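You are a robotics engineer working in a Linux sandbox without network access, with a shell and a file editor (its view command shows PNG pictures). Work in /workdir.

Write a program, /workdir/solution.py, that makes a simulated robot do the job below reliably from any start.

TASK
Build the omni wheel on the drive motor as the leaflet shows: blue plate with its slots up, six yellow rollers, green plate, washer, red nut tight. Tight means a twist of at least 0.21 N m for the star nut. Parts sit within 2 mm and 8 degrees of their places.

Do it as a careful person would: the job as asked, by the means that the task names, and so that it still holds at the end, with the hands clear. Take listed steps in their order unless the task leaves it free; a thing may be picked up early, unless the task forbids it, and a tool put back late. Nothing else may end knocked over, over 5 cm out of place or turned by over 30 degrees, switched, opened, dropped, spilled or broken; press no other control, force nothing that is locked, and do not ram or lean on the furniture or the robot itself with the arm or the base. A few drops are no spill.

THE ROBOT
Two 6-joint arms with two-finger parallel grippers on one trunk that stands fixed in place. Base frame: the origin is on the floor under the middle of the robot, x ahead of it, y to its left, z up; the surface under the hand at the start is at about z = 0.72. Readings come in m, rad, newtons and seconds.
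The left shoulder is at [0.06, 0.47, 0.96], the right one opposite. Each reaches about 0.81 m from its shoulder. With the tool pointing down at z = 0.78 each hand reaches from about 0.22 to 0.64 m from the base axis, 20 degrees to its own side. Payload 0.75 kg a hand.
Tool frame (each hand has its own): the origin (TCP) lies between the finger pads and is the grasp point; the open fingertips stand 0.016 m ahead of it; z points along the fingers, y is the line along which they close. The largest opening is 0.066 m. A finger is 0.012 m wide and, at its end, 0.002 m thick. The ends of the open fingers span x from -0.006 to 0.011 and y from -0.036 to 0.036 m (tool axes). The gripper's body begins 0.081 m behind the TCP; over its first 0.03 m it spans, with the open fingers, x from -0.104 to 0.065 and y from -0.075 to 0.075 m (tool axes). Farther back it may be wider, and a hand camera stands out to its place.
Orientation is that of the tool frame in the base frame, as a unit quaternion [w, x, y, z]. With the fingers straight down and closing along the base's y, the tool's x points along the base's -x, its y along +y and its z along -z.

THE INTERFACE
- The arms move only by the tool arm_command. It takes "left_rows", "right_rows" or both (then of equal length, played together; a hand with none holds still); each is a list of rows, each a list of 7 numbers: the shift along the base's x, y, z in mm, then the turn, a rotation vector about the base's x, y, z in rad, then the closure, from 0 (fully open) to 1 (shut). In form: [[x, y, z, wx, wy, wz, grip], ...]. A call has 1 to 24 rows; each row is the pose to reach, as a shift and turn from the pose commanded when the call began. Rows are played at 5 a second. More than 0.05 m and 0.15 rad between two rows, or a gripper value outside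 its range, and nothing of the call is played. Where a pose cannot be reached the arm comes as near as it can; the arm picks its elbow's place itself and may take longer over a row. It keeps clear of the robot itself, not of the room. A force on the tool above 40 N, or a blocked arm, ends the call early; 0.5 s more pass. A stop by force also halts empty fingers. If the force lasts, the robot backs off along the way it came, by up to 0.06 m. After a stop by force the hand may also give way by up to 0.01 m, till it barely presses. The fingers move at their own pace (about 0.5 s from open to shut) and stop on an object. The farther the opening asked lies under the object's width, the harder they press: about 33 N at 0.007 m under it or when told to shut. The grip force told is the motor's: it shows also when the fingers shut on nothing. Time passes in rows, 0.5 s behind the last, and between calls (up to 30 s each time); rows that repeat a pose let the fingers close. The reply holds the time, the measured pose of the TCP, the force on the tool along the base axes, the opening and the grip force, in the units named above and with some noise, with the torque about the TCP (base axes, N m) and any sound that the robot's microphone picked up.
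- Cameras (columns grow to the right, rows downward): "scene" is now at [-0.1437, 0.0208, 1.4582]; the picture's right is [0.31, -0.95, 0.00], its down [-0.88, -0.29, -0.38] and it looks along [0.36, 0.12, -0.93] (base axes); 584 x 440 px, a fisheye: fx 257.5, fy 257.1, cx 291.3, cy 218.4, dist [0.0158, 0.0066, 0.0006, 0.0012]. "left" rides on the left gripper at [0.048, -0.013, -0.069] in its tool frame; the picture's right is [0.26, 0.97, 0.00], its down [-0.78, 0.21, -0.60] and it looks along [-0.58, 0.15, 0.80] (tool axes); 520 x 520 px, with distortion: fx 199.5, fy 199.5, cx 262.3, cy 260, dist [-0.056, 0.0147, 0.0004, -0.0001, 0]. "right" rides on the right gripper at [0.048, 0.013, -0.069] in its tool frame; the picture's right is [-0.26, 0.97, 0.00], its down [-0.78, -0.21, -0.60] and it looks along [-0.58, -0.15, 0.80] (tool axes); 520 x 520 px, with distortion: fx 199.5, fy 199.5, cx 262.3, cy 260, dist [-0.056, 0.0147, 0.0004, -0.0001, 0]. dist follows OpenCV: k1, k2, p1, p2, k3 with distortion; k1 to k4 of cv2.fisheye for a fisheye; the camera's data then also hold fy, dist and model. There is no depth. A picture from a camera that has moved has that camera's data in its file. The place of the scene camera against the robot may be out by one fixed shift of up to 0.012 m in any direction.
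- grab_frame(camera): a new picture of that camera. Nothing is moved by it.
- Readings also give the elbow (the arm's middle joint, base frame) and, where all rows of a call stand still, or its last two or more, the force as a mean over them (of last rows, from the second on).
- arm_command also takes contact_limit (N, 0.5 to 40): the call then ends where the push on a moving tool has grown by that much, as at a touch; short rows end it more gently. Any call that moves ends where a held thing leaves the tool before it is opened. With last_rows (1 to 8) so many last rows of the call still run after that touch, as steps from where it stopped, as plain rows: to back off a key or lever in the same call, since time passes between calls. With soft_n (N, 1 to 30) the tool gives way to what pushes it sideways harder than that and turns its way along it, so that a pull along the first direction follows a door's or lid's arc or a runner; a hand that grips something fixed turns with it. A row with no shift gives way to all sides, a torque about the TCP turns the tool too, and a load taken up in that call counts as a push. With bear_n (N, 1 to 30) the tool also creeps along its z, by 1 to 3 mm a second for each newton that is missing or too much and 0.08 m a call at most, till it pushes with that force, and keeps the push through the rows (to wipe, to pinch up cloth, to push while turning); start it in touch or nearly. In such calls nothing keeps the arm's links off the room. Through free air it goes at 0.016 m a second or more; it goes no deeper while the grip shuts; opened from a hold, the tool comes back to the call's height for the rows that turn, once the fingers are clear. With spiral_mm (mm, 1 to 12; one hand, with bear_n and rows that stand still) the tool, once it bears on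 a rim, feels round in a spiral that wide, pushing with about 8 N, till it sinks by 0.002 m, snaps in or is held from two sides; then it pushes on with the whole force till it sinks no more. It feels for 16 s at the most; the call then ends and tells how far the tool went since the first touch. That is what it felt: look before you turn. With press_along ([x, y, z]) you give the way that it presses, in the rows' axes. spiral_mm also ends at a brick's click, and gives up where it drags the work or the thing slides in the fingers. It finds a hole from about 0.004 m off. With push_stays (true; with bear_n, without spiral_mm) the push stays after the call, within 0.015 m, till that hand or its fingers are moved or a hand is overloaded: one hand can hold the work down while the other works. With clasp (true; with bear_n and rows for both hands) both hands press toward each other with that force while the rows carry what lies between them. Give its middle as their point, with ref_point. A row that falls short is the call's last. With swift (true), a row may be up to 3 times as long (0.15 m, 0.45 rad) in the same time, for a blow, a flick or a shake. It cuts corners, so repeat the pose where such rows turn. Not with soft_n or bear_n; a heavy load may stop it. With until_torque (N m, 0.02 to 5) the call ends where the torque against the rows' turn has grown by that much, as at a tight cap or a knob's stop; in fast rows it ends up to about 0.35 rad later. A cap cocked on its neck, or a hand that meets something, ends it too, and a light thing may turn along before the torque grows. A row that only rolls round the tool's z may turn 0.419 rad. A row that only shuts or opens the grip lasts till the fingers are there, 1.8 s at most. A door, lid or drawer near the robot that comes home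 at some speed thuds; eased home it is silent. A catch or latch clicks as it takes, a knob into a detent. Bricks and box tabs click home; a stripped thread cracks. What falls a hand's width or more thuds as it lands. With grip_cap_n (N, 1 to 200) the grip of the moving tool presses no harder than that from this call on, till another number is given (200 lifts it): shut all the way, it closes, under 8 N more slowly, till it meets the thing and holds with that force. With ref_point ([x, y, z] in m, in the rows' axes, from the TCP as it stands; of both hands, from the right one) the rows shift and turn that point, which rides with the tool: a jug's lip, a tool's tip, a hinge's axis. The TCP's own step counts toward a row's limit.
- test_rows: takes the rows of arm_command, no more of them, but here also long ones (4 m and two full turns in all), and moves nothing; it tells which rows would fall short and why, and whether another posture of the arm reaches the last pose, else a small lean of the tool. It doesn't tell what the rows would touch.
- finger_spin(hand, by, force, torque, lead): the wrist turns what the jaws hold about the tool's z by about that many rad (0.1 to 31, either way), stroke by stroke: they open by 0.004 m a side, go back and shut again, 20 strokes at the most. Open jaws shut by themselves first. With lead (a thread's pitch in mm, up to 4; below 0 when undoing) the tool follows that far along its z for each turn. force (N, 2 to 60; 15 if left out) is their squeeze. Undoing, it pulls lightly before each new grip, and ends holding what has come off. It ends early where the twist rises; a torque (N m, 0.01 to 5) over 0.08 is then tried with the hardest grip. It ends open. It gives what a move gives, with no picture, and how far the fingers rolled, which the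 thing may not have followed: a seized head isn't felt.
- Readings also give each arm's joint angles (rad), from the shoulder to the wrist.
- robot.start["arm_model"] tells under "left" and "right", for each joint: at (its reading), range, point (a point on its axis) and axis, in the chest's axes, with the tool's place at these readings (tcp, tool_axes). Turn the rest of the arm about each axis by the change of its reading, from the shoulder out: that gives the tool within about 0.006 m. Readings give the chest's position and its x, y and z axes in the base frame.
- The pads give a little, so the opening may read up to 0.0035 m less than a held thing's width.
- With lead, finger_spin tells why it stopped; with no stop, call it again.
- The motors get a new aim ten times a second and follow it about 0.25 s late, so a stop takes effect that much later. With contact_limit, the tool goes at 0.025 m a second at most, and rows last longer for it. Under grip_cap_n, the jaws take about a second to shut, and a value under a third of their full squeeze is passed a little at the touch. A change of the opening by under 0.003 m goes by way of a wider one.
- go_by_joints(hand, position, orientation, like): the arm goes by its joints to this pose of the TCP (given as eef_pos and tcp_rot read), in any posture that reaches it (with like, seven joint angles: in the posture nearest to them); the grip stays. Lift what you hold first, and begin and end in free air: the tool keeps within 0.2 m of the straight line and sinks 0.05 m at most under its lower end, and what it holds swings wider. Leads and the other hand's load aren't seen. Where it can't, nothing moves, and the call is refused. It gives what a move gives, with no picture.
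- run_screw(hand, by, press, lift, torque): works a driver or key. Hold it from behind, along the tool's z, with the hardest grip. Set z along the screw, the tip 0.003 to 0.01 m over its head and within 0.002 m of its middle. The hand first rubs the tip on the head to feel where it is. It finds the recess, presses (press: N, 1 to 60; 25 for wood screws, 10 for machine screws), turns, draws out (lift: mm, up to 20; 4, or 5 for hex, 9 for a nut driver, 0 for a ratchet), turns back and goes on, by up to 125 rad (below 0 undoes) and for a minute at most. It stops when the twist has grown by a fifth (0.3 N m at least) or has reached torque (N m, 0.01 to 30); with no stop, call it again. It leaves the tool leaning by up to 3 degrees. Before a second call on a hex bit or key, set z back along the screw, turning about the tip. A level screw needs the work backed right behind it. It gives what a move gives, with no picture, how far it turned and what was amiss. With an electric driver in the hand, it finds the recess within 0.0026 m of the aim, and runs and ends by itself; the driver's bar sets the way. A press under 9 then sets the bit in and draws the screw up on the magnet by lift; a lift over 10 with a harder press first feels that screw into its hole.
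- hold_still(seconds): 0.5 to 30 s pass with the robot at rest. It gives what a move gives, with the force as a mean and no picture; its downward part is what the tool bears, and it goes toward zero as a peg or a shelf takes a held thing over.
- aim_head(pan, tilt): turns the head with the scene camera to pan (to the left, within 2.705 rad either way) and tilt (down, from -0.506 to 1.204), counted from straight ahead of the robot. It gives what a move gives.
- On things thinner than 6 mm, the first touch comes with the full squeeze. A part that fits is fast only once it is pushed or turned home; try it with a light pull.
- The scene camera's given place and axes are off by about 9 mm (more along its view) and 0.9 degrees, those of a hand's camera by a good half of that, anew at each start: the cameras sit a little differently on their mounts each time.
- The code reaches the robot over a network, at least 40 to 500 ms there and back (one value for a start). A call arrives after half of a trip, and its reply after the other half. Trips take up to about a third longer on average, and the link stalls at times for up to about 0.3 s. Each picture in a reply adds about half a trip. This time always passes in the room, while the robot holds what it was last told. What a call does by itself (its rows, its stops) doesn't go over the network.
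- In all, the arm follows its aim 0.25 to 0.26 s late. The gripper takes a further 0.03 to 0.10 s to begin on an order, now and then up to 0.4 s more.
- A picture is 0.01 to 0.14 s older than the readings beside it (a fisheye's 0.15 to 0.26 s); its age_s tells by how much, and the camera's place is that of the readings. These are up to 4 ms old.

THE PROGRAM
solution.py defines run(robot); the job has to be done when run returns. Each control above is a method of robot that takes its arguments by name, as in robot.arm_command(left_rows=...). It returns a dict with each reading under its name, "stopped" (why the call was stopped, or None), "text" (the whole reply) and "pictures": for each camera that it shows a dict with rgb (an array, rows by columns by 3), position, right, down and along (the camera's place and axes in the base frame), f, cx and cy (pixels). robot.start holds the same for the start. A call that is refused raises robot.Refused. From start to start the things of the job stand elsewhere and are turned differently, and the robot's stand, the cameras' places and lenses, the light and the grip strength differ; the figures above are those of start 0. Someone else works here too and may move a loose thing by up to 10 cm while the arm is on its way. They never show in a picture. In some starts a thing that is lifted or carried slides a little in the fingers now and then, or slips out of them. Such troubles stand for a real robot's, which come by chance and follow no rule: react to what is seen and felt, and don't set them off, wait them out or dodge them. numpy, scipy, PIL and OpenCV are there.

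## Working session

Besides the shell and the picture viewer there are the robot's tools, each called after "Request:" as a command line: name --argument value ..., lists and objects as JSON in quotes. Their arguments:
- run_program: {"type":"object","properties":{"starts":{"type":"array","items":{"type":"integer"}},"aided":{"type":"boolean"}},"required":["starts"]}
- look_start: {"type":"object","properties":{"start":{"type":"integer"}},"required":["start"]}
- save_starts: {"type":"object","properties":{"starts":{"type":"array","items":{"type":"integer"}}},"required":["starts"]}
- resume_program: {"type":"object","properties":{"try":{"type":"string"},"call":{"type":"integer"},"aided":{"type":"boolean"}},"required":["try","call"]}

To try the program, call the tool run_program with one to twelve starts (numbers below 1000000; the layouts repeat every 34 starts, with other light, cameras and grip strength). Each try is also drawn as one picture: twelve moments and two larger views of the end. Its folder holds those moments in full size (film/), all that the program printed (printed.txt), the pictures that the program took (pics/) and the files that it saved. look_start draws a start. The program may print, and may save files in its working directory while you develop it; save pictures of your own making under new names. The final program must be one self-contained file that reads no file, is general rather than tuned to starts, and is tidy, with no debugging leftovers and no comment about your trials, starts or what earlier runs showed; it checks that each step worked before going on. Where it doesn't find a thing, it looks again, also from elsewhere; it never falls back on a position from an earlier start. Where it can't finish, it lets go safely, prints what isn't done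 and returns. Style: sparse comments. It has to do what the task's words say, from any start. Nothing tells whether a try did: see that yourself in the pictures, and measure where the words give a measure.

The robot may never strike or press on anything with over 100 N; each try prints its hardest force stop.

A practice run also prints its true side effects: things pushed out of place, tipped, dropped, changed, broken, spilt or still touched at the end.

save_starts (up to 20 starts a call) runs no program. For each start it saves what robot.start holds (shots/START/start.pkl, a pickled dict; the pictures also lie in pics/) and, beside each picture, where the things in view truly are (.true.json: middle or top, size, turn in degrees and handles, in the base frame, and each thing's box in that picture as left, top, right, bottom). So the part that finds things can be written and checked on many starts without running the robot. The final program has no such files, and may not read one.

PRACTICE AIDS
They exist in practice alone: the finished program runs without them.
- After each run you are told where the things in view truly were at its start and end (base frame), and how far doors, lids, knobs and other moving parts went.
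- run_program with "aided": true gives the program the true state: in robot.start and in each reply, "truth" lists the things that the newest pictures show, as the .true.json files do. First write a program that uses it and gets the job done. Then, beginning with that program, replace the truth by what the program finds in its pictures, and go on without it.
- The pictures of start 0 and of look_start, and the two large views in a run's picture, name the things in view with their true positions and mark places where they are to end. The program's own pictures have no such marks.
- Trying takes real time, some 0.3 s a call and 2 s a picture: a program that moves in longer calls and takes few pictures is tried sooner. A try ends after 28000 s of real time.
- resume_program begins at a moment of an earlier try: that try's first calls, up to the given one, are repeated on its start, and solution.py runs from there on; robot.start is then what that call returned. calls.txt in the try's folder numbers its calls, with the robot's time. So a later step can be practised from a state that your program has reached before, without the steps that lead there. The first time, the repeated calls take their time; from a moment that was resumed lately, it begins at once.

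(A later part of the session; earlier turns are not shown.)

```bash
cd /workdir; cat tmp/w2.py; for s in 146 147 148 149 150 151 152 153 154 155 156 157; do echo == $s; awk '/plan .*washer/{p=1} /plan .*nut/{p=0} p' runs/031_start$s/log.txt | grep -v "follow\|route\|checkpoint\|seen\|fit#" | awk '/closed/{p=1} /plan/{print} p' | grep "plan\|landed\|wiggle\|down\|sits\|trouble\|slide" | awk '/landed/{q=1} /plan/{print;next} q' | cut -c1-100; done
```

```text
import glob,re,numpy as np
for f in sorted(glob.glob('/workdir/runs/02[7-9]_*/log.txt')+glob.glob('/workdir/runs/03*/log.txt')):
    held=None; out=[]
    for l in open(f):
        m=re.search(r'plan (\w+) washer@.* tilt \d+ (\d+) (\w+)$',l)
        if m: out.append(f'|{m[1][0]}{m[2]}')
        m=re.search(r'^\s*(\d+).*held \[([^\]]*)\] washer@\[([^\]]*)\].*err \[([^\]]*)\].*tilt (\d+)',l)
        if m: held=(np.array(eval(m[2]))[:3],np.array(eval(m[4])),eval(m[3])[2],m[5])
        m=re.search(r'sits.*green plate.*err \[([^\]]*)\]',l)
        if m: g=np.array(eval(m[1]))
        if held and held[2]>800:
            m=re.search(r'(wiggle|down) (-?[\d.]+)',l)
            if m:
                out.append(f'held {held[0]} rel {(held[1]-g).round(1)} t{held[3]} {m[1]} {float(m[2]):.1f}'); held=None
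    print(f[14:-8],*out)
== 146
 308   497 plan right washer@[424.0, -265.0, 740.6] yaw -0.0 tilt 0.3 0 0
 333   540 landed [-0.2, 0.4, 0.4, 0.6, -0.5, 0.2]
 334   541   slide [-0.2, 0.4, -7.8] extra [0.5, 0.8, -0.6] err [0.1, 0.7, 0.9] | q-pred [1.2, -1.3,
 335   542   slide [-0.1, -0.7, -9.5] extra [1.0, 1.8, 0.8] err [0.2, 0.8, 0.8] | q-pred [-0.0, 0.3,
 335   542 down 0.8128823700638277
 339   547 sits [-0.4, 0.6, 0.1, -0.1, -0.1, -0.3] washer@[450.2, -32.7, 828.5] yaw 74.6 tilt 0.2
== 147
 389   571 plan right washer@[365.2, -240.1, 741.0] yaw -1.1 tilt 0.1 3 0
 435   634 landed [-0.6, 0.0, -0.1, 1.3, -1.6, 0.2]
 436   636   slide [-0.6, 0.0, -8.3] extra [1.7, 2.2, -3.2] err [1.8, 2.7, 6.3] | q-pred [1.2, -6.5,
 436   636 wiggle 16.634853137941885
 437   641 wiggled 16.64404506876349
 437   641 down 16.64404506876349
 438   642 trouble the washer doesn't go down
 444   650   slide [0.4, 0.6, -3.0] extra [0.1, 0.0, -0.5] err [-0.1, -0.6, -0.7] | q-pred [-0.4, 1.
 446   651   slide [0.2, 0.3, -4.0] extra [-0.1, -0.3, -0.7] err [-0.0, 0.1, -0.0] | q-pred [-0.3, 0
 447   652   slide [-0.1, -0.2, -3.2] extra [-0.2, 0.2, -0.2] err [0.4, 0.8, -0.4] | q-pred [0.3, 3.
 448   653   slide [-0.4, -0.8, 0.4] extra [1.6, 1.5, 2.1] err [-0.3, -0.7, -1.1] | q-pred [-0.0, 0.
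 449   654   slide [0.3, 0.7, 1.1] extra [-1.1, -1.6, -1.8] err [-0.6, -0.8, -2.6] | q-pred [-0.2, -
 451   658   slide [0.6, 1.1, -4.9] extra [0.2, -0.7, -0.5] err [0.1, -0.4, -2.5] | q-pred [0.3, 4.1
 453   659   slide [-0.2, 0.3, -2.2] extra [0.4, 0.7, -0.4] err [0.3, -0.0, 0.7] | q-pred [-0.3, -1.
 454   660   slide [-0.4, -0.1, -3.9] extra [-2.6, 0.5, -1.6] err [0.4, -0.2, 0.2] | q-pred [-0.8, 2
 454   660 landed [-0.4, 0.2, -0.2, 0.5, -0.4, 0.0]
 455   661   slide [-0.4, 0.2, -8.4] extra [-0.1, -0.1, -0.8] err [-1.1, -0.2, -1.6] | q-pred [1.3, 
 456   662   slide [1.1, 0.2, -7.4] extra [-1.3, 0.3, -0.7] err [-1.2, -0.2, -0.3] | q-pred [0.1, -3
 456   662 down 0.7187990917244536
 460   667 sits [-0.3, -0.7, 0.7, 1.2, 0.8, 0.0] washer@[444.4, -30.9, 827.6] yaw 90.3 tilt 1.4
== 148
 325   544 plan right washer@[370.3, -278.6, 740.9] yaw 0.7 tilt 0.2 0 0
 364   600 landed [0.1, -0.3, -0.1, 1.1, 0.4, 0.1]
 365   602   slide [0.1, -0.4, -8.3] extra [0.0, 0.5, 0.2] err [-0.2, -0.2, -0.8] | q-pred [-0.0, 0.
 366   603   slide [0.2, 0.2, -5.7] extra [-0.0, -0.1, -0.4] err [-0.3, -0.1, 2.4] | q-pred [-0.0, -
 366   603 down 2.3862885226813013
 370   608 sits [-0.4, -0.1, 0.4, 0.1, 0.2, -0.2] washer@[444.7, -36.4, 828.6] yaw -75.1 tilt 0.2
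== 149
 377   542 plan right washer@[413.6, -337.4, 741.1] yaw -0.7 tilt 0.0 2 0
 411   588 landed [0.1, -0.3, -0.7, 0.5, -0.5, 1.0]
 412   589   slide [0.1, -0.3, -8.9] extra [-0.6, -0.1, -0.6] err [-0.3, -0.1, -0.4] | q-pred [0.7, 
 413   590   slide [0.3, 0.1, -7.0] extra [0.5, 0.4, -0.4] err [-0.0, 0.3, 0.2] | q-pred [0.3, -0.3,
 413   590 down 0.23091697887311913
 417   595 sits [-0.3, 0.5, 1.0, 0.0, -1.4, -1.1] washer@[493.8, -132.8, 827.9] yaw -166.1 tilt 1.5
== 150
 386   569 plan right washer@[379.5, -251.0, 741.3] yaw 0.7 tilt 0.2 0 0
 415   610 landed [-0.4, 0.3, -0.3, 0.7, -0.6, 0.2]
 416   611   slide [-0.4, 0.3, -8.5] extra [-2.1, -1.7, -3.1] err [-0.2, 0.9, 1.9] | q-pred [1.2, 0.
 417   612   slide [0.2, -0.9, -10.9] extra [-0.8, 0.6, -1.2] err [-0.1, 0.3, -0.2] | q-pred [0.0, 1
 417   612 down 1.2871802464113902
 421   617 sits [0.0, 0.6, -0.2, -0.2, -0.2, -0.6] washer@[449.2, -31.2, 826.8] yaw 149.2 tilt 0.3
== 151
 340   536 plan right washer@[398.4, -368.4, 740.9] yaw 0.4 tilt 0.2 0 0
 381   594 landed [-0.1, 1.0, 0.7, 0.1, 0.0, -0.3]
 382   595   slide [-0.1, 1.0, -7.5] extra [0.9, -0.7, -0.0] err [0.3, -0.3, 0.4] | q-pred [0.2, -1.
 383   597   slide [-0.3, 0.3, -9.4] extra [0.2, -0.4, -0.4] err [0.6, -0.4, 0.3] | q-pred [-0.6, -1
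 383   597 down 0.3836339193171723
 387   601 sits [0.3, 0.2, 0.8, 0.1, 0.4, 0.3] washer@[440.9, -133.0, 827.7] yaw -134.6 tilt 0.3
== 152
 395   597 plan right washer@[384.8, -367.6, 740.4] yaw 0.9 tilt 0.1 2 0
 425   638 landed [0.1, -0.6, 0.4, -0.2, 0.4, 0.3]
 426   639   slide [0.1, -0.6, -7.8] extra [-0.2, 0.5, -0.4] err [-0.5, 0.7, -0.8] | q-pred [1.0, 1.
 427   640   slide [0.5, -0.7, -7.3] extra [-0.5, 1.0, -0.7] err [0.1, 0.6, 0.6] | q-pred [-0.3, -0.
 427   640 down 0.5848547464916143
 431   645 sits [0.1, 0.4, 1.4, 0.3, -0.9, -0.3] washer@[491.3, -134.1, 828.7] yaw 149.4 tilt 1.0
== 153
 414   650 plan right washer@[380.5, -357.8, 740.5] yaw 0.4 tilt 0.2 0 0
 444   697 landed [0.3, 0.2, 0.7, 0.6, -0.8, -0.6]
 445   698   slide [0.4, 0.2, -7.5] extra [1.0, 0.7, -0.0] err [0.3, 0.1, 1.1] | q-pred [0.2, -1.7, 
 446   700   slide [-0.3, -0.1, -10.1] extra [1.6, 1.1, 1.0] err [0.3, 0.2, -0.1] | q-pred [0.2, 2.6
 446   700 down 0.8333216976748048
 450   704 sits [1.0, 0.2, 0.7, 0.6, -0.3, 0.5] washer@[449.3, -132.1, 827.7] yaw -164.6 tilt 0.6
== 154
 300   474 plan right washer@[370.1, -194.5, 740.5] yaw -1.3 tilt 0.1 4 0
 327   519 landed [0.2, 0.6, -0.4, 0.4, -0.1, -0.1]
 328   520   slide [0.2, 0.6, -8.6] extra [0.8, 0.4, 0.1] err [0.7, 0.4, -0.2] | q-pred [-0.3, 2.5, 
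 329   522   slide [-0.7, -0.4, -8.5] extra [-1.6, -2.4, -1.2] err [0.7, 0.0, 1.8] | q-pred [-0.7, -
 329   522 down 1.7929111426886468
 333   526 sits [0.3, -0.3, -0.2, 0.5, 0.1, 0.1] washer@[451.2, 13.4, 827.2] yaw -59.7 tilt 0.5
== 155
 410   696 plan right washer@[487.5, -296.4, 741.1] yaw 0.7 tilt 0.3 4 0
 439   741 landed [0.1, 0.2, 1.3, -0.4, 0.1, -0.4]
 440   743   slide [0.1, 0.2, -6.9] extra [0.0, 0.1, -0.6] err [0.0, 0.1, 4.8] | q-pred [0.7, -7.7, 
 441   744   slide [-0.0, -0.1, -13.8] extra [0.0, 0.1, 0.0] err [1.5, 0.9, 9.7] | q-pred [-0.1, -13
 441   744 wiggle 10.04745035045007
 442   750 wiggled 6.672742978165225
 442   750 down 6.672742978165225
 450   764 trouble the washer doesn't sit right
== 156
 341   627 plan right washer@[420.9, -243.2, 741.3] yaw 0.4 tilt 0.0 4 0
 376   692 landed [0.1, -0.4, 0.0, 0.4, -0.0, 0.4]
 377   694   slide [0.1, -0.4, -8.2] extra [-0.3, -0.5, -2.2] err [-0.2, 0.1, -0.7] | q-pred [-0.2, 
 378   695   slide [0.2, -0.1, -8.1] extra [1.2, 1.4, -1.2] err [-0.1, 0.5, 1.5] | q-pred [0.5, -2.5
 378   695 down 1.4801067905966248
 382   700 sits [-1.5, -0.8, 0.5, -0.1, -0.9, -0.3] washer@[489.7, 21.9, 828.6] yaw -74.8 tilt 1.0
== 157
 386   592 plan right washer@[490.1, -294.7, 740.7] yaw -0.2 tilt 0.1 0 0
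 415   636 landed [0.3, 0.3, 1.1, 0.5, -0.8, 0.5]
 416   638   slide [0.3, 0.3, -7.1] extra [0.6, 0.1, -1.1] err [0.4, 0.4, 2.1] | q-pred [-0.0, -2.7,
 417   639   slide [-0.4, -0.4, -10.4] extra [0.2, 3.1, 1.7] err [0.2, 0.9, 0.4] | q-pred [0.3, 3.1,
 417   639 down 0.37533828072311426
 421   644 sits [0.3, 0.6, 0.8, 0.4, -1.2, -0.5] washer@[451.5, -28.5, 828.5] yaw -75.0 tilt 1.4
```

```bash
cd /workdir; grep -n "held up" runs/031*/log.txt; awk '$1>=24 && $1<=33' runs/031_start149/log.txt | cut -c1-200; echo; awk '$1>=300 && $1<=322' runs/031_start156/log.txt | cut -c1-200; cat dev/calls.py; cat dev/why.py
```

```text
runs/031_start150/log.txt:64:  29    78 trouble the arm is held up
runs/031_start156/log.txt:556: 316   577 trouble the arm is held up
  24    62 route 5 0.04
  25    66   follow r err [-3.2, -4.0, -1.6, -0.2, 0.1, 0.1] half [3.1, 9.8, 7.5, 3.1, 3.0, 2.4] bend 1.03
  26      fit#25 roller pic 26 share 0.94 n 33 odd 0 blur 3.8 d [1.0, 0.5, -0.4, -0.3, 0.5, 0.4]
  26    66 seen roller@[615.6, -155.5, 729.5] yaw 2.4 tilt 0.1
  27    68   follow r err [0.4, 0.7, 0.6, -0.0, 0.1, 0.1] half [2.3, 10.2, 9.0, 2.2, 3.0, 2.4] bend 1.00
  28    69   slide [-0.4, -0.7, -6.6] extra [0.3, 0.7, 0.2] err [1.7, 1.3, 2.2] | q-pred [-0.2, -0.1, -6.5, 1.3, 1.4, -1.7] pred [0, 12, 0, -2, -11, 2]
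  29      fit#26 roller pic 29 share 0.99 n 38 odd 1 blur 0.8 d [0.2, 0.6, -0.6, 0.0, 0.6, 0.2]
  29    69 seen roller@[615.4, -155.6, 729.9] yaw 2.7 tilt 0.1
  29    69 gate [-1.9, -1.4, -1.5, -0.1, 0.1, -0.1]
  30    71   slide [-1.5, -1.2, -11.1] extra [3.2, -0.8, 2.0] err [0.4, 1.2, 1.0] | q-pred [0.8, -1.1, -0.7, 2.7, -1.6, -1.6] pred [-1, 20, 0, 0, -14, -2]
  31    72   slide [0.2, -0.9, -7.4] extra [-0.5, -0.3, -0.8] err [-0.9, 0.5, -2.1] | q-pred [1.4, 3.6, 0.1, 0.0, -1.9, -1.2] pred [-2, 14, 0, 0, -16, -1]
  31    72 landed [0.9, -0.5, 2.1, 0.0, -0.1, -0.4]
  32    73   slide [0.9, -0.5, 0.1] extra [0.1, 0.2, -0.4] err [-0.2, 0.5, 0.0] | q-pred [0.7, 0.4, -0.9, 1.2, 0.6, -0.5] pred [-1, 1, -2, 0, 0, -3]
  33    74 closed 0.0196 32.7

 300      fit#146 green plate pic 300 share 0.97 n 207 odd 1 blur 0.8 d [0.1, 0.2, 0.2, 0.1, -0.1, -0.1]
 300   553 seen green plate@[552.4, -175.9, 727.7] yaw 2.2 tilt 0.4
 300   553 gate [-0.6, -0.3, -0.4, -0.2, 0.0, -0.2]
 301   555   slide [-0.1, 0.1, -7.6] extra [-0.0, -0.7, -0.4] err [0.0, -0.5, -1.3] | q-pred [-0.7, 2.9, -1.3, 0.6, -0.0, -1.7] pred [0, 15, 0, -8, -16, 9]
 302   556   slide [0.4, 0.8, -3.5] extra [-1.0, 3.5, 0.1] err [0.0, -0.9, 0.1] | q-pred [-1.2, -1.4, 3.0, -1.3, -1.5, 3.9] pred [2, 11, -8, -5, 0, 11]
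 302   556 landed [-0.0, 0.9, -0.1, -0.2, -0.0, 0.3]
 303   557   slide [-0.0, 0.9, -2.1] extra [0.2, 0.1, 0.1] err [1.3, -0.1, 0.1] | q-pred [-1.5, 2.0, -4.3, 1.0, 0.3, -1.3] pred [2, 6, -5, -1, 0, 1]
 304   559 closed 0.0287 32.4
 305   561   follow r err [-0.5, -0.9, -5.4, -0.4, 0.5, -0.3] half [3.6, 9.7, 7.4, 2.2, 2.1, 3.9] bend 1.17
 306      fit#147 green plate pic 306 share 1.00 n 201 odd 0 blur 2.2 d [0.1, 0.4, 0.6, -0.1, 0.3, 0.3]
 306   561 held [1.3, -0.1, -0.4, -0.2, -0.0, -0.7] green plate@[552.4, -176.8, 760.4] yaw 2.0 tilt 0.7
 306   561 checkpoint
 306   561 route 3 0.04
 307   564   follow r err [0.9, -1.3, 1.2, -0.0, -0.5, -0.4] half [3.6, 9.7, 7.4, 2.2, 2.1, 3.9] bend 0.54
 308      fit#148 green plate pic 308 share 0.90 n 182 odd 0 blur 0.6 d [0.0, 0.0, -0.0, -0.0, 0.0, -0.0]
 308   564 held [1.4, -0.1, -0.4, -0.2, -0.0, -0.7] green plate@[491.9, 21.5, 864.6] yaw 31.3 tilt 0.8
 308      fit#149 motor pic 308 share 0.87 n 119 odd 0 blur 1.2 d [-0.1, -0.1, 0.6, -0.0, -0.0, -0.1]
 308      fit#150 blue plate pic 308 share 0.92 n 45 odd 1 blur 0.6 d [0.2, -0.1, 0.5, -0.1, -0.1, 0.1]
 309   567   follow r err [-0.9, 0.1, -2.5, -0.3, 0.2, 0.3] half [3.7, 9.7, 7.6, 2.1, 2.1, 3.9] bend 0.55
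 310   568   slide [1.0, 0.0, -3.5] extra [0.1, 0.1, -0.6] err [-1.1, -0.5, -1.6] | q-pred [0.6, -1.9, 8.3, 0.2, -3.5, -0.3] pred [-1, 6, 0, 0, -7, 0]
 311      fit#151 green plate pic 311 share 0.91 n 183 odd 0 blur 0.6 d [0.0, 0.1, -0.2, 0.0, 0.0, -0.0]
 311   568 held [1.4, -0.1, -0.5, -0.3, -0.0, -0.7] green plate@[490.0, 22.6, 840.9] yaw 31.9 tilt 0.3
 311      fit#152 motor pic 311 share 0.73 n 118 odd 0 blur 0.3 d [0.0, 0.2, -0.1, -0.1, 0.0, -0.0]
 311      fit#153 blue plate pic 311 share 0.90 n 48 odd 1 blur 0.6 d [0.1, 0.1, -0.1, 0.2, 0.3, 0.2]
 311   568 gate [1.1, 0.6, 1.7, 0.6, -0.1, -0.2]
 312   570   slide [1.1, 0.6, -3.1] extra [-0.5, -0.6, -1.5] err [0.1, -0.2, -0.3] | q-pred [-0.5, 0.3, 0.5, 0.7, -0.6, -1.0] pred [-1, 6, 0, -1, -9, 1]
 313   572   slide [-0.1, 0.1, -2.9] extra [-0.4, -0.7, -0.4] err [-0.7, -1.3, -2.7] | q-pred [0.1, 0.6, 6.5, -0.9, -1.4, 1.1] pred [0, 0, 10, -1, -13, 2]
 314   573   slide [0.7, 1.3, 2.7] extra [-3.1, 4.8, 2.1] err [0.0, -1.6, -2.1] | q-pred [-1.6, -1.3, 8.7, -0.2, -4.1, -0.5] pred [2, 14, -38, -1, 30, 6]
 315   574   slide [-0.0, 1.6, 2.1] extra [-0.1, -0.1, 0.1] err [1.3, -0.4, 1.3] | q-pred [-2.0, 2.2, -8.5, 0.7, 6.0, -0.4] pred [2, 6, -18, 0, 13, 0]
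 316   577   follow r err [-1.1, -2.5, -16.5, -1.0, 0.8, -0.1] half [4.9, 9.6, 9.0, 1.8, 2.1, 3.9] bend 0.56
 316   577 trouble the arm is held up
 319   581   follow r err [-1.1, -1.2, -7.7, -0.7, 0.4, -0.0] half [4.9, 9.6, 9.0, 1.8, 2.1, 3.9] bend 0.50
 319   581 checkpoint
 319   581 route 2 0.04
 320   583   follow r err [-1.7, -1.7, -5.7, -0.7, 0.8, -0.3] half [4.9, 9.6, 9.0, 1.8, 2.1, 3.9] bend 0.50
 321      fit#154 green plate pic 321 share 0.90 n 181 odd 0 blur 0.6 d [-0.0, -0.0, 0.1, -0.1, -0.1, -0.0]
 321   583 held [1.4, -0.1, -0.5, -0.2, -0.1, -0.7] green plate@[490.3, 21.5, 857.6] yaw 31.2 tilt 0.8
 321      fit#155 motor pic 321 share 0.86 n 129 odd 0 blur 0.4 d [0.1, -0.2, 0.0, -0.0, -0.0, 0.1]
 321      fit#156 blue plate pic 321 share 0.96 n 42 odd 0 blur 0.5 d [-0.1, -0.1, 0.2, 0.1, -0.1, -0.0]
 322   585   follow r err [0.1, -1.8, -5.4, -0.3, -0.0, 0.1] half [4.9, 10.2, 9.0, 1.7, 2.1, 3.9] bend 0.55
"""python3 dev/calls.py RUN a b [t]"""
import pickle,sys,numpy as np
np.set_printoptions(precision=4,suppress=True,linewidth=220)
F,C=pickle.load(open(f'/workdir/runs/{sys.argv[1]}/log.pkl','rb'))
for n,name,k,r in C:
    if int(sys.argv[2])<=n<=int(sys.argv[3]):
        if name=='grab_frame': print(n,'grab'); continue
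        h='left' if 'left_rows' in k or k.get('hand')=='left' else 'right'
        rows=np.array(k.get(h+'_rows',[[0]*7]))
        print(n,f"{r['clock']:.0f}",name[:3],h[0],len(rows),rows[-1].round(2),{a:b for a,b in k.items() if 'rows' not in a and name!='go_by_joints'},'pos',(np.array(r[h+'_eef_pos'])*1e3).round(1),'F',r[h+'_wrist_force'],'T',r[h+'_ft_torque'],'open',r[h+'_opening'],r[h+'_grip_force'],(r['stopped'] or '')[:60])
        if len(sys.argv)>4: print('   ',r['text'][:600].replace('\n',' | '))
"""why.py RUN call kind x y : best ways to take a thing at a checkpoint"""
exec(open('/workdir/dev/lib.py').read())
def mmdeg(d): return 0
def ck(run,n):
    ns=sorted(int(f.split('ck')[-1][:-4]) for f in glob.glob(f'/workdir/runs/{run}/ck*.pkl')); n=max(k for k in ns if k<=max(n,ns[0]))
    return loadck(run,n)[0]
def why(job,t,top=5,grips=None):
    rows=[]; obs=job.obstacles(t); names=['wall','deck','stand']+[x.kind.name for x in job.gauge.things if not x.holder and x is not t]
    for a in job.arms:
        for gi,g in enumerate(grips or t.kind.grips):
            hand=Hand(g.opening)
            for w in t.kind.twins:
                T=t.T@w@g.T; lean=np.arccos(np.clip(-T[2,2],-1,1))
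                if lean>1.0: continue
                q=a.true.ik(T); e=a.chain.ease(q)
                if e<-0.05: continue
                q2=a.true.ik(shifted(T,HOVER*UP)); e2=a.chain.ease(q2)
                if e2<-0.05: continue
                body,tips=hand.lowest(T)
                if tips<TABLE-0.002: continue
                cl=[(c.min(),nm,part) for nm,o in zip(names,obs) for c,part in zip(hand.clearance(a.true,[q,q2],[o])[:2],('body','finger'))]
                cl.sort(); c=cl[0][0]
                rows.append((min(c*15,e,e2),f"{a.name[0]}{gi} lean {lean/DEG:.0f} ease {e:.2f}/{e2:.2f} "+' '.join(f'{p}-{n} {c*1e3:.1f}' for c,n,p in cl[:2])+f" tips {(tips-TABLE)*1e3:.1f} q {q.round(2)}"))
    for r in sorted(rows,reverse=True)[:top]: print('      ',r[1])
if sys.argv[0].endswith('why.py'):
    job=ck(sys.argv[1],int(sys.argv[2])); p=np.array([float(x) for x in sys.argv[3:5]])
    t=min(job.loose,key=lambda t:np.linalg.norm(t.T[:2,3]-p)); print(t.kind.name,t.T[:3,3],heading(t.T[:3,0])/DEG,'motor',job.motor.T[:3,3],[s.kind.name[0] for s in job.seats if s.part]); why(job,t)
```

```bash
cd /workdir; awk '$1>=22 && $1<=45' runs/031_start150/log.txt | grep -v "fit#" | cut -c1-200; python3 dev/calls.py 031_start150 24 34; python3 dev/calls.py 031_start156 312 320
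```

```text
  22    58   follow r err [-5.2, -2.7, -2.9, -0.1, 0.4, -0.3] half [2.0, 10.6, 6.5, 3.1, 1.5, 3.5] bend 0.88
  23    58 checkpoint
  23    58 shadow roller@[559.6, -76.9, 729.7] yaw 29.0 tilt 0.0 2.7 3.8
  23    58 shadow roller@[415.5, 1.5, 740.5] yaw 5.9 tilt 1.6 3.2 15.6
  23    58 plan left roller@[415.5, 1.5, 740.5] yaw 5.9 tilt 1.6 3 aside
  24    64 route 3 0.04
  25    69   follow r err [-2.6, 1.1, 3.9, 0.0, 0.2, -0.3] half [1.2, 10.9, 7.8, 2.8, 1.6, 3.5] bend 2.03
  25    69 route 2 0.04
  26    74   follow l err [2.1, 0.6, 0.2, 0.6, -0.3, 0.0] half [5.9, 8.6, 10.4, 4.9, 3.0, 2.8] bend 1.18
  27    74 seen roller@[416.1, 1.9, 740.7] yaw 5.5 tilt 0.4
  28    76   follow l err [8.8, -0.2, 3.3, -0.5, -0.8, 0.0] half [6.4, 8.2, 9.8, 4.9, 3.0, 2.8] bend 1.32
  29    78   slide [-9.0, 0.3, -9.5] extra [-2.1, 2.3, 3.8] err [1.3, 6.8, -0.7] | q-pred [9.7, -0.0, 13.0, 3.6, -7.3, 3.1] pred [-17, 0, 28, 66, -5, -93]
  29    78 trouble the arm is held up
  32    81   follow l err [-0.6, 7.3, -10.7, 0.9, 0.8, 0.5] half [6.4, 8.0, 8.8, 4.9, 3.0, 2.7] bend 1.38
  32    81 checkpoint
  32    81 shadow roller@[559.8, -76.9, 729.7] yaw 29.0 tilt 0.0 2.7 3.8
  32    81 shadow roller@[416.1, 1.9, 740.7] yaw 5.5 tilt 0.4 4.2 8.9
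  32    81 plan right roller@[416.1, 1.9, 740.7] yaw 5.5 tilt 0.4 8 aside
  33    85 route 3 0.04
  34    90   follow l err [-3.3, 1.3, -4.6, -0.6, 0.2, 0.5] half [6.4, 8.0, 8.8, 4.9, 3.0, 2.7] bend 2.05
  34    90 route 3 0.04
  36    96   follow r err [2.5, 6.3, 2.7, 0.3, -0.2, 0.1] half [1.9, 3.8, 8.1, 2.6, 2.1, 3.5] bend 1.12
  37    96 seen roller@[416.2, 2.2, 741.2] yaw 6.1 tilt 0.3
  37    96 route 2 0.04
  38    98   follow r err [1.6, 0.1, -5.5, -0.4, -0.1, 0.1] half [1.9, 3.7, 8.4, 2.7, 2.0, 3.4] bend 1.15
  39    98 seen roller@[415.8, 2.2, 741.6] yaw 7.0 tilt 0.1
  39    98 route 2 0.04
  40   100   follow r err [-0.3, -2.3, -4.2, -0.3, 0.1, 0.2] half [1.7, 4.0, 8.5, 2.7, 1.8, 3.5] bend 1.27
  41   100 seen roller@[416.2, 2.2, 741.0] yaw 6.8 tilt 0.2
  42   102   follow r err [4.1, 0.4, 10.1, 0.9, -0.3, -0.5] half [1.6, 4.2, 8.4, 2.6, 1.8, 3.6] bend 1.16
  43   104   slide [-4.2, -0.6, -16.2] extra [0.6, 1.8, -0.7] err [1.3, 2.7, 0.9] | q-pred [0.2, -0.1, -4.1, 0.3, 0.8, 0.4] pred [7, 33, 0, -31, -16, 46]
  44   104 seen roller@[416.0, 2.0, 741.5] yaw 6.9 tilt 0.1
  44   104 gate [-1.5, -2.8, -0.4, -1.0, 0.5, 0.5]
  45   106   follow r err [0.3, 0.9, -0.6, -0.0, -0.3, 0.3] half [3.9, 11.7, 8.7, 2.6, 2.1, 3.6] bend 1.16
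24 64 arm l 2 [0.   0.   0.   0.   0.   0.   0.55] {} pos [268.9 467.2 997.1] F [2.0, -0.7, 0.7] T [0.0, 0.03, -0.05] open 0.0302 0.1 
25 69 arm r 22 [-228.14 -442.61  148.37   -0.13    0.37   -0.81    0.  ] {} pos [ 267.5 -468.8 1003.9] F [3.9, 2.0, 1.4] T [-0.04, 0.02, -0.04] open 0.0661 0.0 
26 74 arm l 22 [ 152.88 -469.46 -202.3    -0.26   -0.49    0.2     0.55] {} pos [418.4   8.7 790. ] F [-3.3, 5.7, 1.5] T [0.08, 0.04, 0.02] open 0.0302 0.1 
27 grab
28 76 arm l 6 [  5.78   8.05 -14.87  -0.15  -0.04   0.     0.55] {} pos [426.2  11.7 778.7] F [1.0, -1.8, 1.1] T [0.06, 0.03, 0.04] open 0.0302 0.0 
29 78 arm l 5 [-11.16   2.64  -5.65   0.     0.     0.     0.55] {} pos [418.7  18.7 768.8] F [2.4, -3.4, -0.5] T [0.08, 0.0, 0.04] open 0.0302 0.2 
30 79 hol r 1 [0 0 0 0 0 0 0] {'seconds': 0.5} pos [ 266.5 -468.9 1003.1] F [2.1, 0.9, 0.5] T [-0.06, -0.02, -0.04] open 0.0661 0.0 
31 80 go_ l 1 [0 0 0 0 0 0 0] {} pos [419.6  21.2 766.9] F [0.8, -0.8, -0.3] T [0.0, 0.02, -0.02] open 0.0302 0.1 
32 81 arm l 4 [-4.44 -0.18 22.95  0.    0.   -0.    0.55] {} pos [417.6  26.  779.6] F [3.9, -5.8, -4.7] T [0.0, -0.01, 0.04] open 0.0302 0.1 
33 85 arm r 2 [0.   0.   0.   0.   0.   0.   0.53] {} pos [ 265.9 -469.  1003. ] F [1.4, 0.1, -0.2] T [0.01, 0.08, 0.0] open 0.0312 0.1 
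34 90 arm l 23 [-152.53  452.08  199.91    0.38    0.51   -0.25    0.55] {} pos [266.7 471.4 995.4] F [2.7, -1.7, 1.3] T [0.04, -0.05, 0.04] open 0.0302 0.1 
312 570 arm r 2 [ 0.56 -0.01 -4.67  0.    0.    0.    1.  ] {} pos [497.3  21.  857.7] F [0.1, 0.6, 2.2] T [-0.06, 0.09, -0.02] open 0.0287 32.8 
313 572 arm r 2 [-0.49 -0.59 -3.35  0.    0.    0.    1.  ] {} pos [496.5  19.9 852.1] F [1.8, 2.6, 0.8] T [-0.07, 0.08, 0.03] open 0.0287 33.6 
314 573 arm r 2 [-2.41  6.15  4.74  0.    0.    0.    1.  ] {} pos [497.4  19.9 852.6] F [-7.6, -10.0, 0.4] T [0.09, -0.02, 0.07] open 0.0287 33.0 
315 574 arm r 2 [-0.16  1.49  2.14  0.    0.    0.    1.  ] {} pos [498.7  21.  856. ] F [-7.0, -9.3, 0.3] T [0.05, -0.01, 0.05] open 0.0287 33.2 
316 577 arm r 8 [ 2.08 -7.8   5.86  0.01  0.   -0.    1.  ] {} pos [496.2  18.6 852.2] F [9.2, 10.9, 0.2] T [-0.02, 0.04, 0.04] open 0.0287 33.3 
317 578 hol r 1 [0 0 0 0 0 0 0] {'seconds': 0.5} pos [496.1  18.5 852.2] F [8.9, 10.6, -0.1] T [-0.04, 0.02, 0.04] open 0.0287 32.8 
318 579 go_ r 1 [0 0 0 0 0 0 0] {} pos [496.2  18.5 855. ] F [-6.5, -6.7, -0.7] T [0.06, 0.0, -0.03] open 0.0287 32.8 
319 581 arm r 6 [ 0.36  0.66 42.42  0.01 -0.01  0.    1.  ] {} pos [495.1  17.2 877.2] F [0.4, -0.4, -2.9] T [0.04, -0.06, -0.05] open 0.0287 33.1 
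320 583 arm r 4 [ 2.99 -1.18 -7.58  0.01 -0.   -0.01  1.  ] {} pos [496.8  19.6 878. ] F [2.7, 5.6, -1.6] T [-0.07, -0.05, 0.03] open 0.0287 32.6 
```

```bash
cd /workdir; grep -n "roller doesn't\|grip on the" runs/031*/log.txt | cut -c1-100; awk '$1>=100 && $1<=128' runs/031_start152/log.txt | grep -v "follow\|route" | cut -c1-160; echo; awk '$1>=226 && $1<=255' runs/031_start153/log.txt | grep -v "follow\|route" | cut -c1-160
```

```text
runs/031_start147/log.txt:160:  81   146 trouble the grip on the roller failed
runs/031_start148/log.txt:164:  90   178 trouble the grip on the roller failed
runs/031_start149/log.txt:249: 146   234 trouble the grip on the roller failed
runs/031_start152/log.txt:233: 117   200 trouble the roller doesn't sit right
runs/031_start153/log.txt:428: 244   405 trouble the roller doesn't sit right
runs/031_start155/log.txt:277: 162   300 trouble the grip on the roller failed
runs/031_start157/log.txt:379: 217   365 trouble the roller doesn't go down
 101   174   slide [-1.5, -1.7, -5.2] extra [-4.3, -3.6, 0.2] err [1.5, 1.4, 0.3] | q-pred [2.7, -3.4, 6.2, -1.6, -3.2, 3.5] pred [-5, 0, 17, 0, -22, 0]
 102      fit#61 roller pic 102 share 1.00 n 29 odd 0 blur 0.7 d [-0.1, -0.0, 0.2, -0.2, -0.3, 0.1]
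 102   174 held [-0.3, 0.0, -0.6, 0.3, -3.2, 0.7] roller@[493.9, -99.3, 825.8] yaw 0.1 tilt 8.0
 102      fit#62 motor pic 102 share 0.76 n 284 odd 2 blur 0.4 d [-0.4, -0.1, 0.0, 0.1, 0.0, -0.1]
 102      fit#63 blue plate pic 102 share 0.86 n 82 odd 2 blur 0.6 d [-0.0, -0.3, -0.2, 0.7, -0.1, -0.1]
 102   174 gate [-1.7, -1.2, -0.4, 0.7, 0.1, -0.7]
 103   175   slide [-1.8, -1.1, -5.2] extra [-0.3, 0.1, 0.1] err [-0.2, -0.2, -0.5] | q-pred [-0.4, -1.0, 3.8, -1.8, -3.2, 4.3] pred [-4, 0, 18, -4, -18, 4]
 104   176   slide [0.2, 0.2, -2.7] extra [-0.1, -0.3, -0.8] err [-0.5, -0.0, 1.4] | q-pred [-0.2, -4.7, 4.3, 1.0, 0.6, -1.1] pred [0, 5, 0, -2, -3, 2]
 105   177   slide [0.5, 0.0, -1.4] extra [6.6, 4.3, 3.3] err [-1.7, 0.0, -1.8] | q-pred [-1.3, 1.2, 1.8, -0.5, 2.4, 0.2] pred [3, 19, -34, 0, 23, 0]
 106   178   slide [1.7, -0.0, 1.8] extra [-0.2, 0.2, 0.0] err [0.4, -0.2, 0.7] | q-pred [0.5, 1.8, -5.2, -0.4, 2.3, 1.1] pred [2, 10, -25, 5, 14, -4]
 106   178 landed [-0.4, 0.2, -0.7, 0.5, -0.1, 0.1]
 107   179   slide [-0.4, 0.2, -5.9] extra [0.7, -0.5, 0.6] err [1.3, -0.3, 3.6] | q-pred [0.2, -8.6, 8.2, -1.4, -7.0, 0.2] pred [0, 12, -6, 0, -2, 0]
 108   180   slide [-1.3, 0.3, -3.6] extra [0.9, -0.9, -0.1] err [2.0, -0.3, 0.4] | q-pred [0.7, 5.2, -10.6, -0.1, 0.2, -1.7] pred [0, 5, 0, 0, 0, 0]
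 108   180 down 0.3529846379164425
 112      fit#64 blue plate pic 112 share 0.38 n 46 odd 2 blur 0.8 d [-0.2, 0.6, -0.3, -0.4, -0.4, 0.1]
 112      fit#65 blue plate pic 112 share 0.88 n 102 odd 0 blur 5.6 d [-0.2, 0.6, -0.4, -0.6, 4.2, -0.6]
 112      fit#66 roller pic 112 share 0.29 n 9 odd 4 blur 3.0 d [-0.4, 3.8, 0.4, -0.0, -0.3, 0.2]
 112      fit#67 roller pic 112 share 0.81 n 20 odd 2 blur 7.4 d [-0.9, 3.4, 4.1, 1.3, 1.8, -0.9]
 112   186 sits [-0.6, -4.8, 2.4, 0.9, 1.4, -37.1] roller@[494.7, -105.0, 808.0] yaw -43.4 tilt 1.5
 115      fit#68 motor pic 115 share 0.86 n 154 odd 1 blur 0.7 d [-0.3, 0.5, -0.6, -0.1, -0.0, -0.0]
 115      fit#69 blue plate pic 115 share 0.82 n 113 odd 2 blur 1.2 d [-0.1, -0.6, -0.2, 0.8, 0.1, 0.2]
 115      fit#70 roller pic 115 share 0.56 n 7 odd 1 blur 2.8 d [1.1, 2.5, -0.4, -1.5, 0.3, 2.8]
 115      fit#71 roller pic 115 share 0.93 n 13 odd 2 blur 5.3 d [1.8, 5.1, 0.1, -2.4, 1.7, -7.1]
 115   196 sits [-0.8, -0.2, 6.3, 1.7, -3.1, 14.1] roller@[494.4, -101.0, 811.2] yaw 7.7 tilt 2.9
 117      fit#72 motor pic 117 share 0.91 n 171 odd 2 blur 1.0 d [-0.2, -1.4, 0.2, 0.0, 0.0, -0.2]
 117      fit#73 blue plate pic 117 share 0.91 n 116 odd 1 blur 0.6 d [0.3, 0.2, -0.7, 0.0, -0.1, 0.2]
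 117      fit#74 roller pic 117 share 0.74 n 16 odd 2 blur 2.6 d [0.7, -1.8, 1.2, -0.1, -2.1, 3.9]
 117      fit#75 roller pic 117 share 0.99 n 21 odd 3 blur 5.6 d [1.4, -1.4, 2.9, -11.8, 4.7, 0.7]
 117   200 sits [0.1, 0.6, 4.2, 0.5, -15.6, 1.7] roller@[495.5, -100.0, 809.3] yaw -5.1 tilt 15.3
 117   200 trouble the roller doesn't sit right
 118   202 checkpoint
 118   202 sits [0.1, 0.6, 4.2, 0.5, -15.6, 1.7] roller@[495.5, -100.0, 809.3] yaw -5.1 tilt 15.3
 118   202 choose [[4.2, 3.7, 3.7, 4.1, 5.4, 4.9], [2.9, 2.4, 2.4, 2.7, 4.1, 3.5], [3.3, 2.7, 2.8, 3.1, 4.5, 3.9], [3.1, 2.6, 2.7, 3.0, 4.4, 3.8], [5.0, 26.4, 2
 118   202 plan right roller@[495.5, -100.0, 809.3] yaw -5.1 tilt 15.3 0 3
 121      fit#76 roller pic 121 share 0.95 n 27 odd 3 blur 3.5 d [0.3, 1.2, -0.6, 2.6, 3.4, 4.9]
 121   210 seen roller@[495.2, -100.6, 810.5] yaw -7.3 tilt 21.1
 124      fit#77 roller pic 124 share 0.96 n 31 odd 1 blur 3.9 d [-0.3, 0.9, -0.8, -1.9, -0.3, -1.3]
 124   218 seen roller@[495.1, -100.5, 811.3] yaw -6.5 tilt 22.5
 127   222   slide [3.1, 2.2, -1.7] extra [2.0, -1.8, 1.2] err [0.2, 1.0, 2.0] | q-pred [1.4, -2.1, -2.6, -1.5, 1.8, -2.5] pred [-1, 13, -18, 0, 0, -2]
 128      fit#78 roller pic 128 share 0.99 n 34 odd 0 blur 1.0 d [0.1, 0.0, -0.1, -0.2, 0.1, -0.7]
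 128   222 seen roller@[495.0, -100.5, 811.3] yaw -6.0 tilt 22.8
 128   222 gate [-0.3, -0.9, -2.1, 0.7, -0.7, 0.4]

 226   370   slide [1.2, 0.6, 2.3] extra [2.4, 2.0, -1.2] err [-0.8, 0.1, -1.1] | q-pred [0.3, 1.7, 1.1, 1.1, -0.4, 3.1] pred [0, 2, -12, -1, 13, 1]
 228   374   slide [0.7, -0.4, -2.9] extra [3.6, -2.2, -1.4] err [-0.2, 0.4, -0.4] | q-pred [0.3, 1.0, 0.3, 1.3, -1.3, 0.5] pred [-1, 6, 0, 0, -5, -10]
 229      fit#107 roller pic 229 share 1.00 n 29 odd 0 blur 0.7 d [-0.0, 0.0, 0.0, 0.3, -0.0, 0.2]
 229   374 held [-0.9, -0.2, 0.4, 0.0, 0.6, 0.4] roller@[449.6, -165.4, 826.1] yaw -177.8 tilt 0.4
 229      fit#108 motor pic 229 share 0.76 n 93 odd 1 blur 0.3 d [0.1, 0.3, -0.2, -0.0, -0.1, 0.0]
 229      fit#109 blue plate pic 229 share 0.89 n 161 odd 1 blur 0.6 d [0.1, 0.3, 0.2, -0.0, -0.1, 0.2]
 229   374 gate [0.2, -0.8, 0.4, -0.1, -0.2, -0.5]
 230   376   slide [-0.1, -1.0, -4.4] extra [1.8, 1.3, 1.3] err [0.1, 0.3, 0.6] | q-pred [0.8, -0.2, -2.0, -1.2, 2.2, 1.7] pred [-1, 9, 0, 0, -3, -2]
 231   377   slide [-0.3, -0.5, -3.8] extra [1.4, 1.0, 1.3] err [0.5, 0.6, 0.3] | q-pred [0.0, 0.8, -2.3, 1.3, 0.4, -0.8] pred [0, 8, 0, 0, -3, -1]
 231   377 landed [-0.5, -0.6, -0.3, 0.2, -0.6, -0.5]
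 232   378   slide [-0.5, -0.6, -6.8] extra [1.6, 1.3, 1.0] err [2.6, 1.5, 2.9] | q-pred [-0.6, -3.3, -2.2, 0.1, -1.7, 1.2] pred [0, 13, 0, 0, -11, -1]
 233   380   slide [-2.6, -1.5, -2.9] extra [-1.9, -1.6, 2.3] err [2.4, 1.2, 2.2] | q-pred [-0.8, -0.8, -7.5, 2.3, 1.4, -1.5] pred [0, -3, 18, 0, -15, -1]
 234   381   slide [-2.4, -1.2, -7.9] extra [-0.7, -0.4, -1.4] err [1.9, 0.5, 6.5] | q-pred [-0.5, -9.2, -4.0, 1.8, 3.9, -1.5] pred [0, 0, 27, 0, -32, -2]
 234   381 wiggle 6.537508698866712
 235   386 wiggled 1.2467524622360449
 235   386 down 1.2467524622360449
 239      fit#110 blue plate pic 239 share 0.60 n 100 odd 8 blur 0.6 d [-0.1, -0.5, 0.1, 0.0, -0.5, 1.5]
 239      fit#111 blue plate pic 239 share 0.87 n 160 odd 0 blur 6.6 d [-0.1, -0.4, 0.2, 0.0, 0.8, -1.2]
 239      fit#112 roller pic 239 share 0.14 n 5 odd 8 blur 1.8 d [0.7, 3.9, -2.3, 0.0, -0.1, 0.3]
 239      fit#113 roller pic 239 share 0.98 n 30 odd 7 blur 6.5 d [-3.6, 6.2, -2.2, 4.5, 13.1, 4.2]
 239   391 sits [-1.7, -6.5, 4.9, 1.8, -14.1, 6.8] roller@[445.5, -172.6, 810.5] yaw -175.2 tilt 14.1
 242      fit#114 motor pic 242 share 0.89 n 150 odd 3 blur 1.1 d [0.2, -0.0, -0.2, -0.2, 0.3, 0.0]
 242      fit#115 blue plate pic 242 share 0.80 n 83 odd 2 blur 0.6 d [-0.4, -0.0, -0.9, 0.0, -0.3, 0.1]
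 242      fit#116 blue plate pic 242 share 0.78 n 79 odd 0 blur 4.9 d [-0.3, -0.1, -0.9, 0.1, 2.4, -3.9]
 242      fit#117 roller pic 242 share 0.99 n 31 odd 1 blur 1.8 d [-0.1, 2.0, -1.2, -0.1, 1.4, -0.5]
 242   400 sits [-1.4, -5.7, 6.5, 2.4, -13.4, 8.2] roller@[445.9, -172.0, 812.0] yaw -174.1 tilt 13.6
 244      fit#118 motor pic 244 share 0.91 n 150 odd 2 blur 1.0 d [-0.3, -1.1, 1.0, 0.2, 0.1, -0.1]
 244      fit#119 blue plate pic 244 share 0.84 n 84 odd 2 blur 0.6 d [0.3, 0.6, -0.9, 0.2, 0.7, 0.4]
 244      fit#120 roller pic 244 share 1.00 n 23 odd 1 blur 2.0 d [-0.7, 0.1, 2.2, -1.2, -0.5, 0.4]
 244   405 sits [-1.1, -6.2, 7.2, 1.0, -14.3, 7.4] roller@[446.3, -172.3, 812.7] yaw -174.7 tilt 14.5
 244   405 trouble the roller doesn't sit right
 245   407 checkpoint
 245   407 sits [-1.1, -6.2, 7.2, 1.0, -14.3, 7.4] roller@[446.3, -172.3, 812.7] yaw -174.7 tilt 14.5
 245   407 choose [[30.3, 30.3, 30.3], [3.2, 8.3, 3.9], [3.0, 8.1, 3.8]]
 245   407 plan right roller@[446.3, -172.3, 812.7] yaw -174.7 tilt 14.5 0 0
 248      fit#121 roller pic 248 share 0.92 n 29 odd 0 blur 3.6 d [-0.1, 1.1, 0.1, -1.3, 0.0, -0.3]
 248   414 seen roller@[446.3, -171.6, 813.3] yaw -174.4 tilt 15.0
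 250      fit#122 roller pic 250 share 1.00 n 30 odd 0 blur 2.6 d [-0.1, -0.0, -0.2, 2.0, -1.0, -0.4]
 250   416 seen roller@[446.4, -171.8, 813.4] yaw -174.7 tilt 15.4
 253   421   slide [-0.3, 1.9, -6.1] extra [-1.7, 1.8, -0.2] err [-0.7, -1.1, -1.1] | q-pred [-0.3, 1.8, -0.2, 0.2, 4.6, -0.2] pred [3, 14, 0, -4, -12, 15]
 254      fit#123 roller pic 254 share 0.98 n 36 odd 1 blur 1.2 d [0.2, 0.2, -0.1, 2.4, 0.0, -0.4]
 254   421 seen roller@[446.2, -171.7, 813.6] yaw -174.3 tilt 15.0
 254   421 gate [0.5, 1.4, 1.3, -2.2, -0.2, 0.4]
```

```bash
cd /workdir; grep -H "SOUND\|STOPPED" runs/02[0-9]_*/log.txt runs/03*/log.txt | grep -v "torque grew" | cut -c1-200 | head -60; ls runs | cut -c1-3 | uniq -c | tail -14
```

```text
runs/020_start21/log.txt: 133   272 STOPPED stopped in row 9 (left hand): the force on the tool passed its limit at 44 N (the readings are from after the stop); the commanded pose is now the measured 
runs/020_start21/log.txt: 135   274 STOPPED stopped in row 5 (left hand): the force on the tool passed its limit at 45 N (the readings are from after the stop); the commanded pose is now the measured 
runs/020_start21/log.txt: 138   282 STOPPED stopped in row 7 (left hand): the force on the tool passed its limit at 40 N (the readings are from after the stop); the commanded pose is now the measured 
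runs/020_start21/log.txt: 141   288 STOPPED stopped in row 4 (left hand): the force on the tool passed its limit at 56 N (the readings are from after the stop); the commanded pose is now the measured 
runs/020_start21/log.txt: 144   294 STOPPED stopped in row 4 (left hand): the force on the tool passed its limit at 46 N (the readings are from after the stop); the commanded pose is now the measured 
runs/020_start21/log.txt: 147   300 STOPPED stopped in row 4 (left hand): the force on the tool passed its limit at 55 N (the readings are from after the stop); the commanded pose is now the measured 
runs/020_start21/log.txt: 150   306 STOPPED stopped in row 5 (left hand): the force on the tool passed its limit at 48 N (the readings are from after the stop); the commanded pose is now the measured 
runs/020_start21/log.txt: 153   312 STOPPED stopped in row 5 (left hand): the force on the tool passed its limit at 47 N (the readings are from after the stop); the commanded pose is now the measured 
runs/020_start23/log.txt: 169   303 STOPPED stopped in row 2 (right hand): the held thing left the tool; the commanded pose is now the measured one
runs/020_start23/log.txt: 231   409 STOPPED stopped in row 6 (left hand): the held thing left the tool; the commanded pose is now the measured one
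runs/020_start29/log.txt:  39   101 STOPPED stopped in row 12 (right hand): the held thing left the tool; the commanded pose is now the measured one
runs/021_start11/log.txt: 683  1346 STOPPED stopped in row 19 (right hand): the held thing left the tool; the commanded pose is now the measured one
runs/021_start14/log.txt: 946  1564 STOPPED stopped in row 14 (right hand): the held thing left the tool; the commanded pose is now the measured one
runs/021_start17/log.txt:  79   181 STOPPED stopped in row 16 (right hand): the held thing left the tool; the commanded pose is now the measured one
runs/021_start27/log.txt: 590  1090 STOPPED stopped in row 21 (right hand): the held thing left the tool; the commanded pose is now the measured one
runs/022_start12/log.txt: 583  1129 STOPPED stopped in row 14 (right hand): the held thing left the tool; the commanded pose is now the measured one
runs/022_start21/log.txt: 607  1056 STOPPED stopped in row 20 (right hand): the held thing left the tool; the commanded pose is now the measured one
runs/022_start23/log.txt:  52   166 STOPPED stopped in row 4 (right hand): the held thing left the tool; the commanded pose is now the measured one
runs/022_start26/log.txt: 635  1223 STOPPED stopped in row 19 (left hand): the held thing left the tool; the commanded pose is now the measured one
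runs/023_start35/log.txt: 126   456 STOPPED stopped in row 6 (left hand): the force on the tool passed its limit at 40 N (the readings are from after the stop); the commanded pose is now the measured 
runs/023_start49/log.txt: 643  1344 STOPPED stopped in row 15 (right hand): the held thing left the tool; the commanded pose is now the measured one
runs/023_start49/log.txt: 669  1401 STOPPED stopped in row 15 (right hand): the held thing left the tool; the commanded pose is now the measured one
runs/023_start52/log.txt: 513  1201 STOPPED stopped in row 20 (left hand): the held thing left the tool; the commanded pose is now the measured one
runs/023_start52/log.txt: 516  1207 STOPPED stopped in row 8 (left hand): the force on the tool passed its limit at 40 N (the readings are from after the stop); the commanded pose is now the measured 
runs/023_start55/log.txt: 560  1133 STOPPED stopped in row 21 (right hand): the held thing left the tool; the commanded pose is now the measured one
runs/023_start55/log.txt: 577  1166 STOPPED stopped in row 20 (right hand): the held thing left the tool; the commanded pose is now the measured one
runs/023_start57/log.txt: 603  1277 STOPPED stopped in row 14 (left hand): the held thing left the tool; the commanded pose is now the measured one
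runs/023_start62/log.txt: 567  1103 STOPPED stopped in row 21 (right hand): the held thing left the tool; the commanded pose is now the measured one
runs/029_start111/log.txt:  46    94 STOPPED stopped in row 8 (left hand): the arm was blocked (hand on something outside); the commanded pose is now the measured one
runs/029_start111/log.txt:  49    98 STOPPED stopped in row 6 (left hand): the force on the tool passed its limit at 50 N (the readings are from after the stop); the commanded pose is now the measured
runs/029_start111/log.txt:  52   102 STOPPED stopped in row 6 (left hand): the arm was blocked (hand on something outside); the commanded pose is now the measured one
runs/029_start111/log.txt: 105   186 STOPPED stopped in row 7 (left hand): the force on the tool passed its limit at 57 N (the readings are from after the stop); the commanded pose is now the measured
runs/029_start111/log.txt: 108   191 STOPPED stopped in row 6 (left hand): the force on the tool passed its limit at 55 N (the readings are from after the stop); the commanded pose is now the measured
runs/029_start135/log.txt: 292   525 STOPPED stopped in row 12 (right hand): the arm was blocked (hand on something outside); the commanded pose is now the measured one
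runs/029_start135/log.txt: 335   598 STOPPED stopped in row 24 (right hand): the held thing left the tool; the commanded pose is now the measured one
runs/030_start145/log.txt:  39    99 STOPPED stopped in row 17 (left hand): the arm was blocked (hand on something outside); the commanded pose is now the measured one
      1 018
     10 019
     12 020
     12 021
     12 022
     12 023
      1 024
      1 025
      1 026
     12 027
      1 028
     12 029
      4 030
     12 031
```

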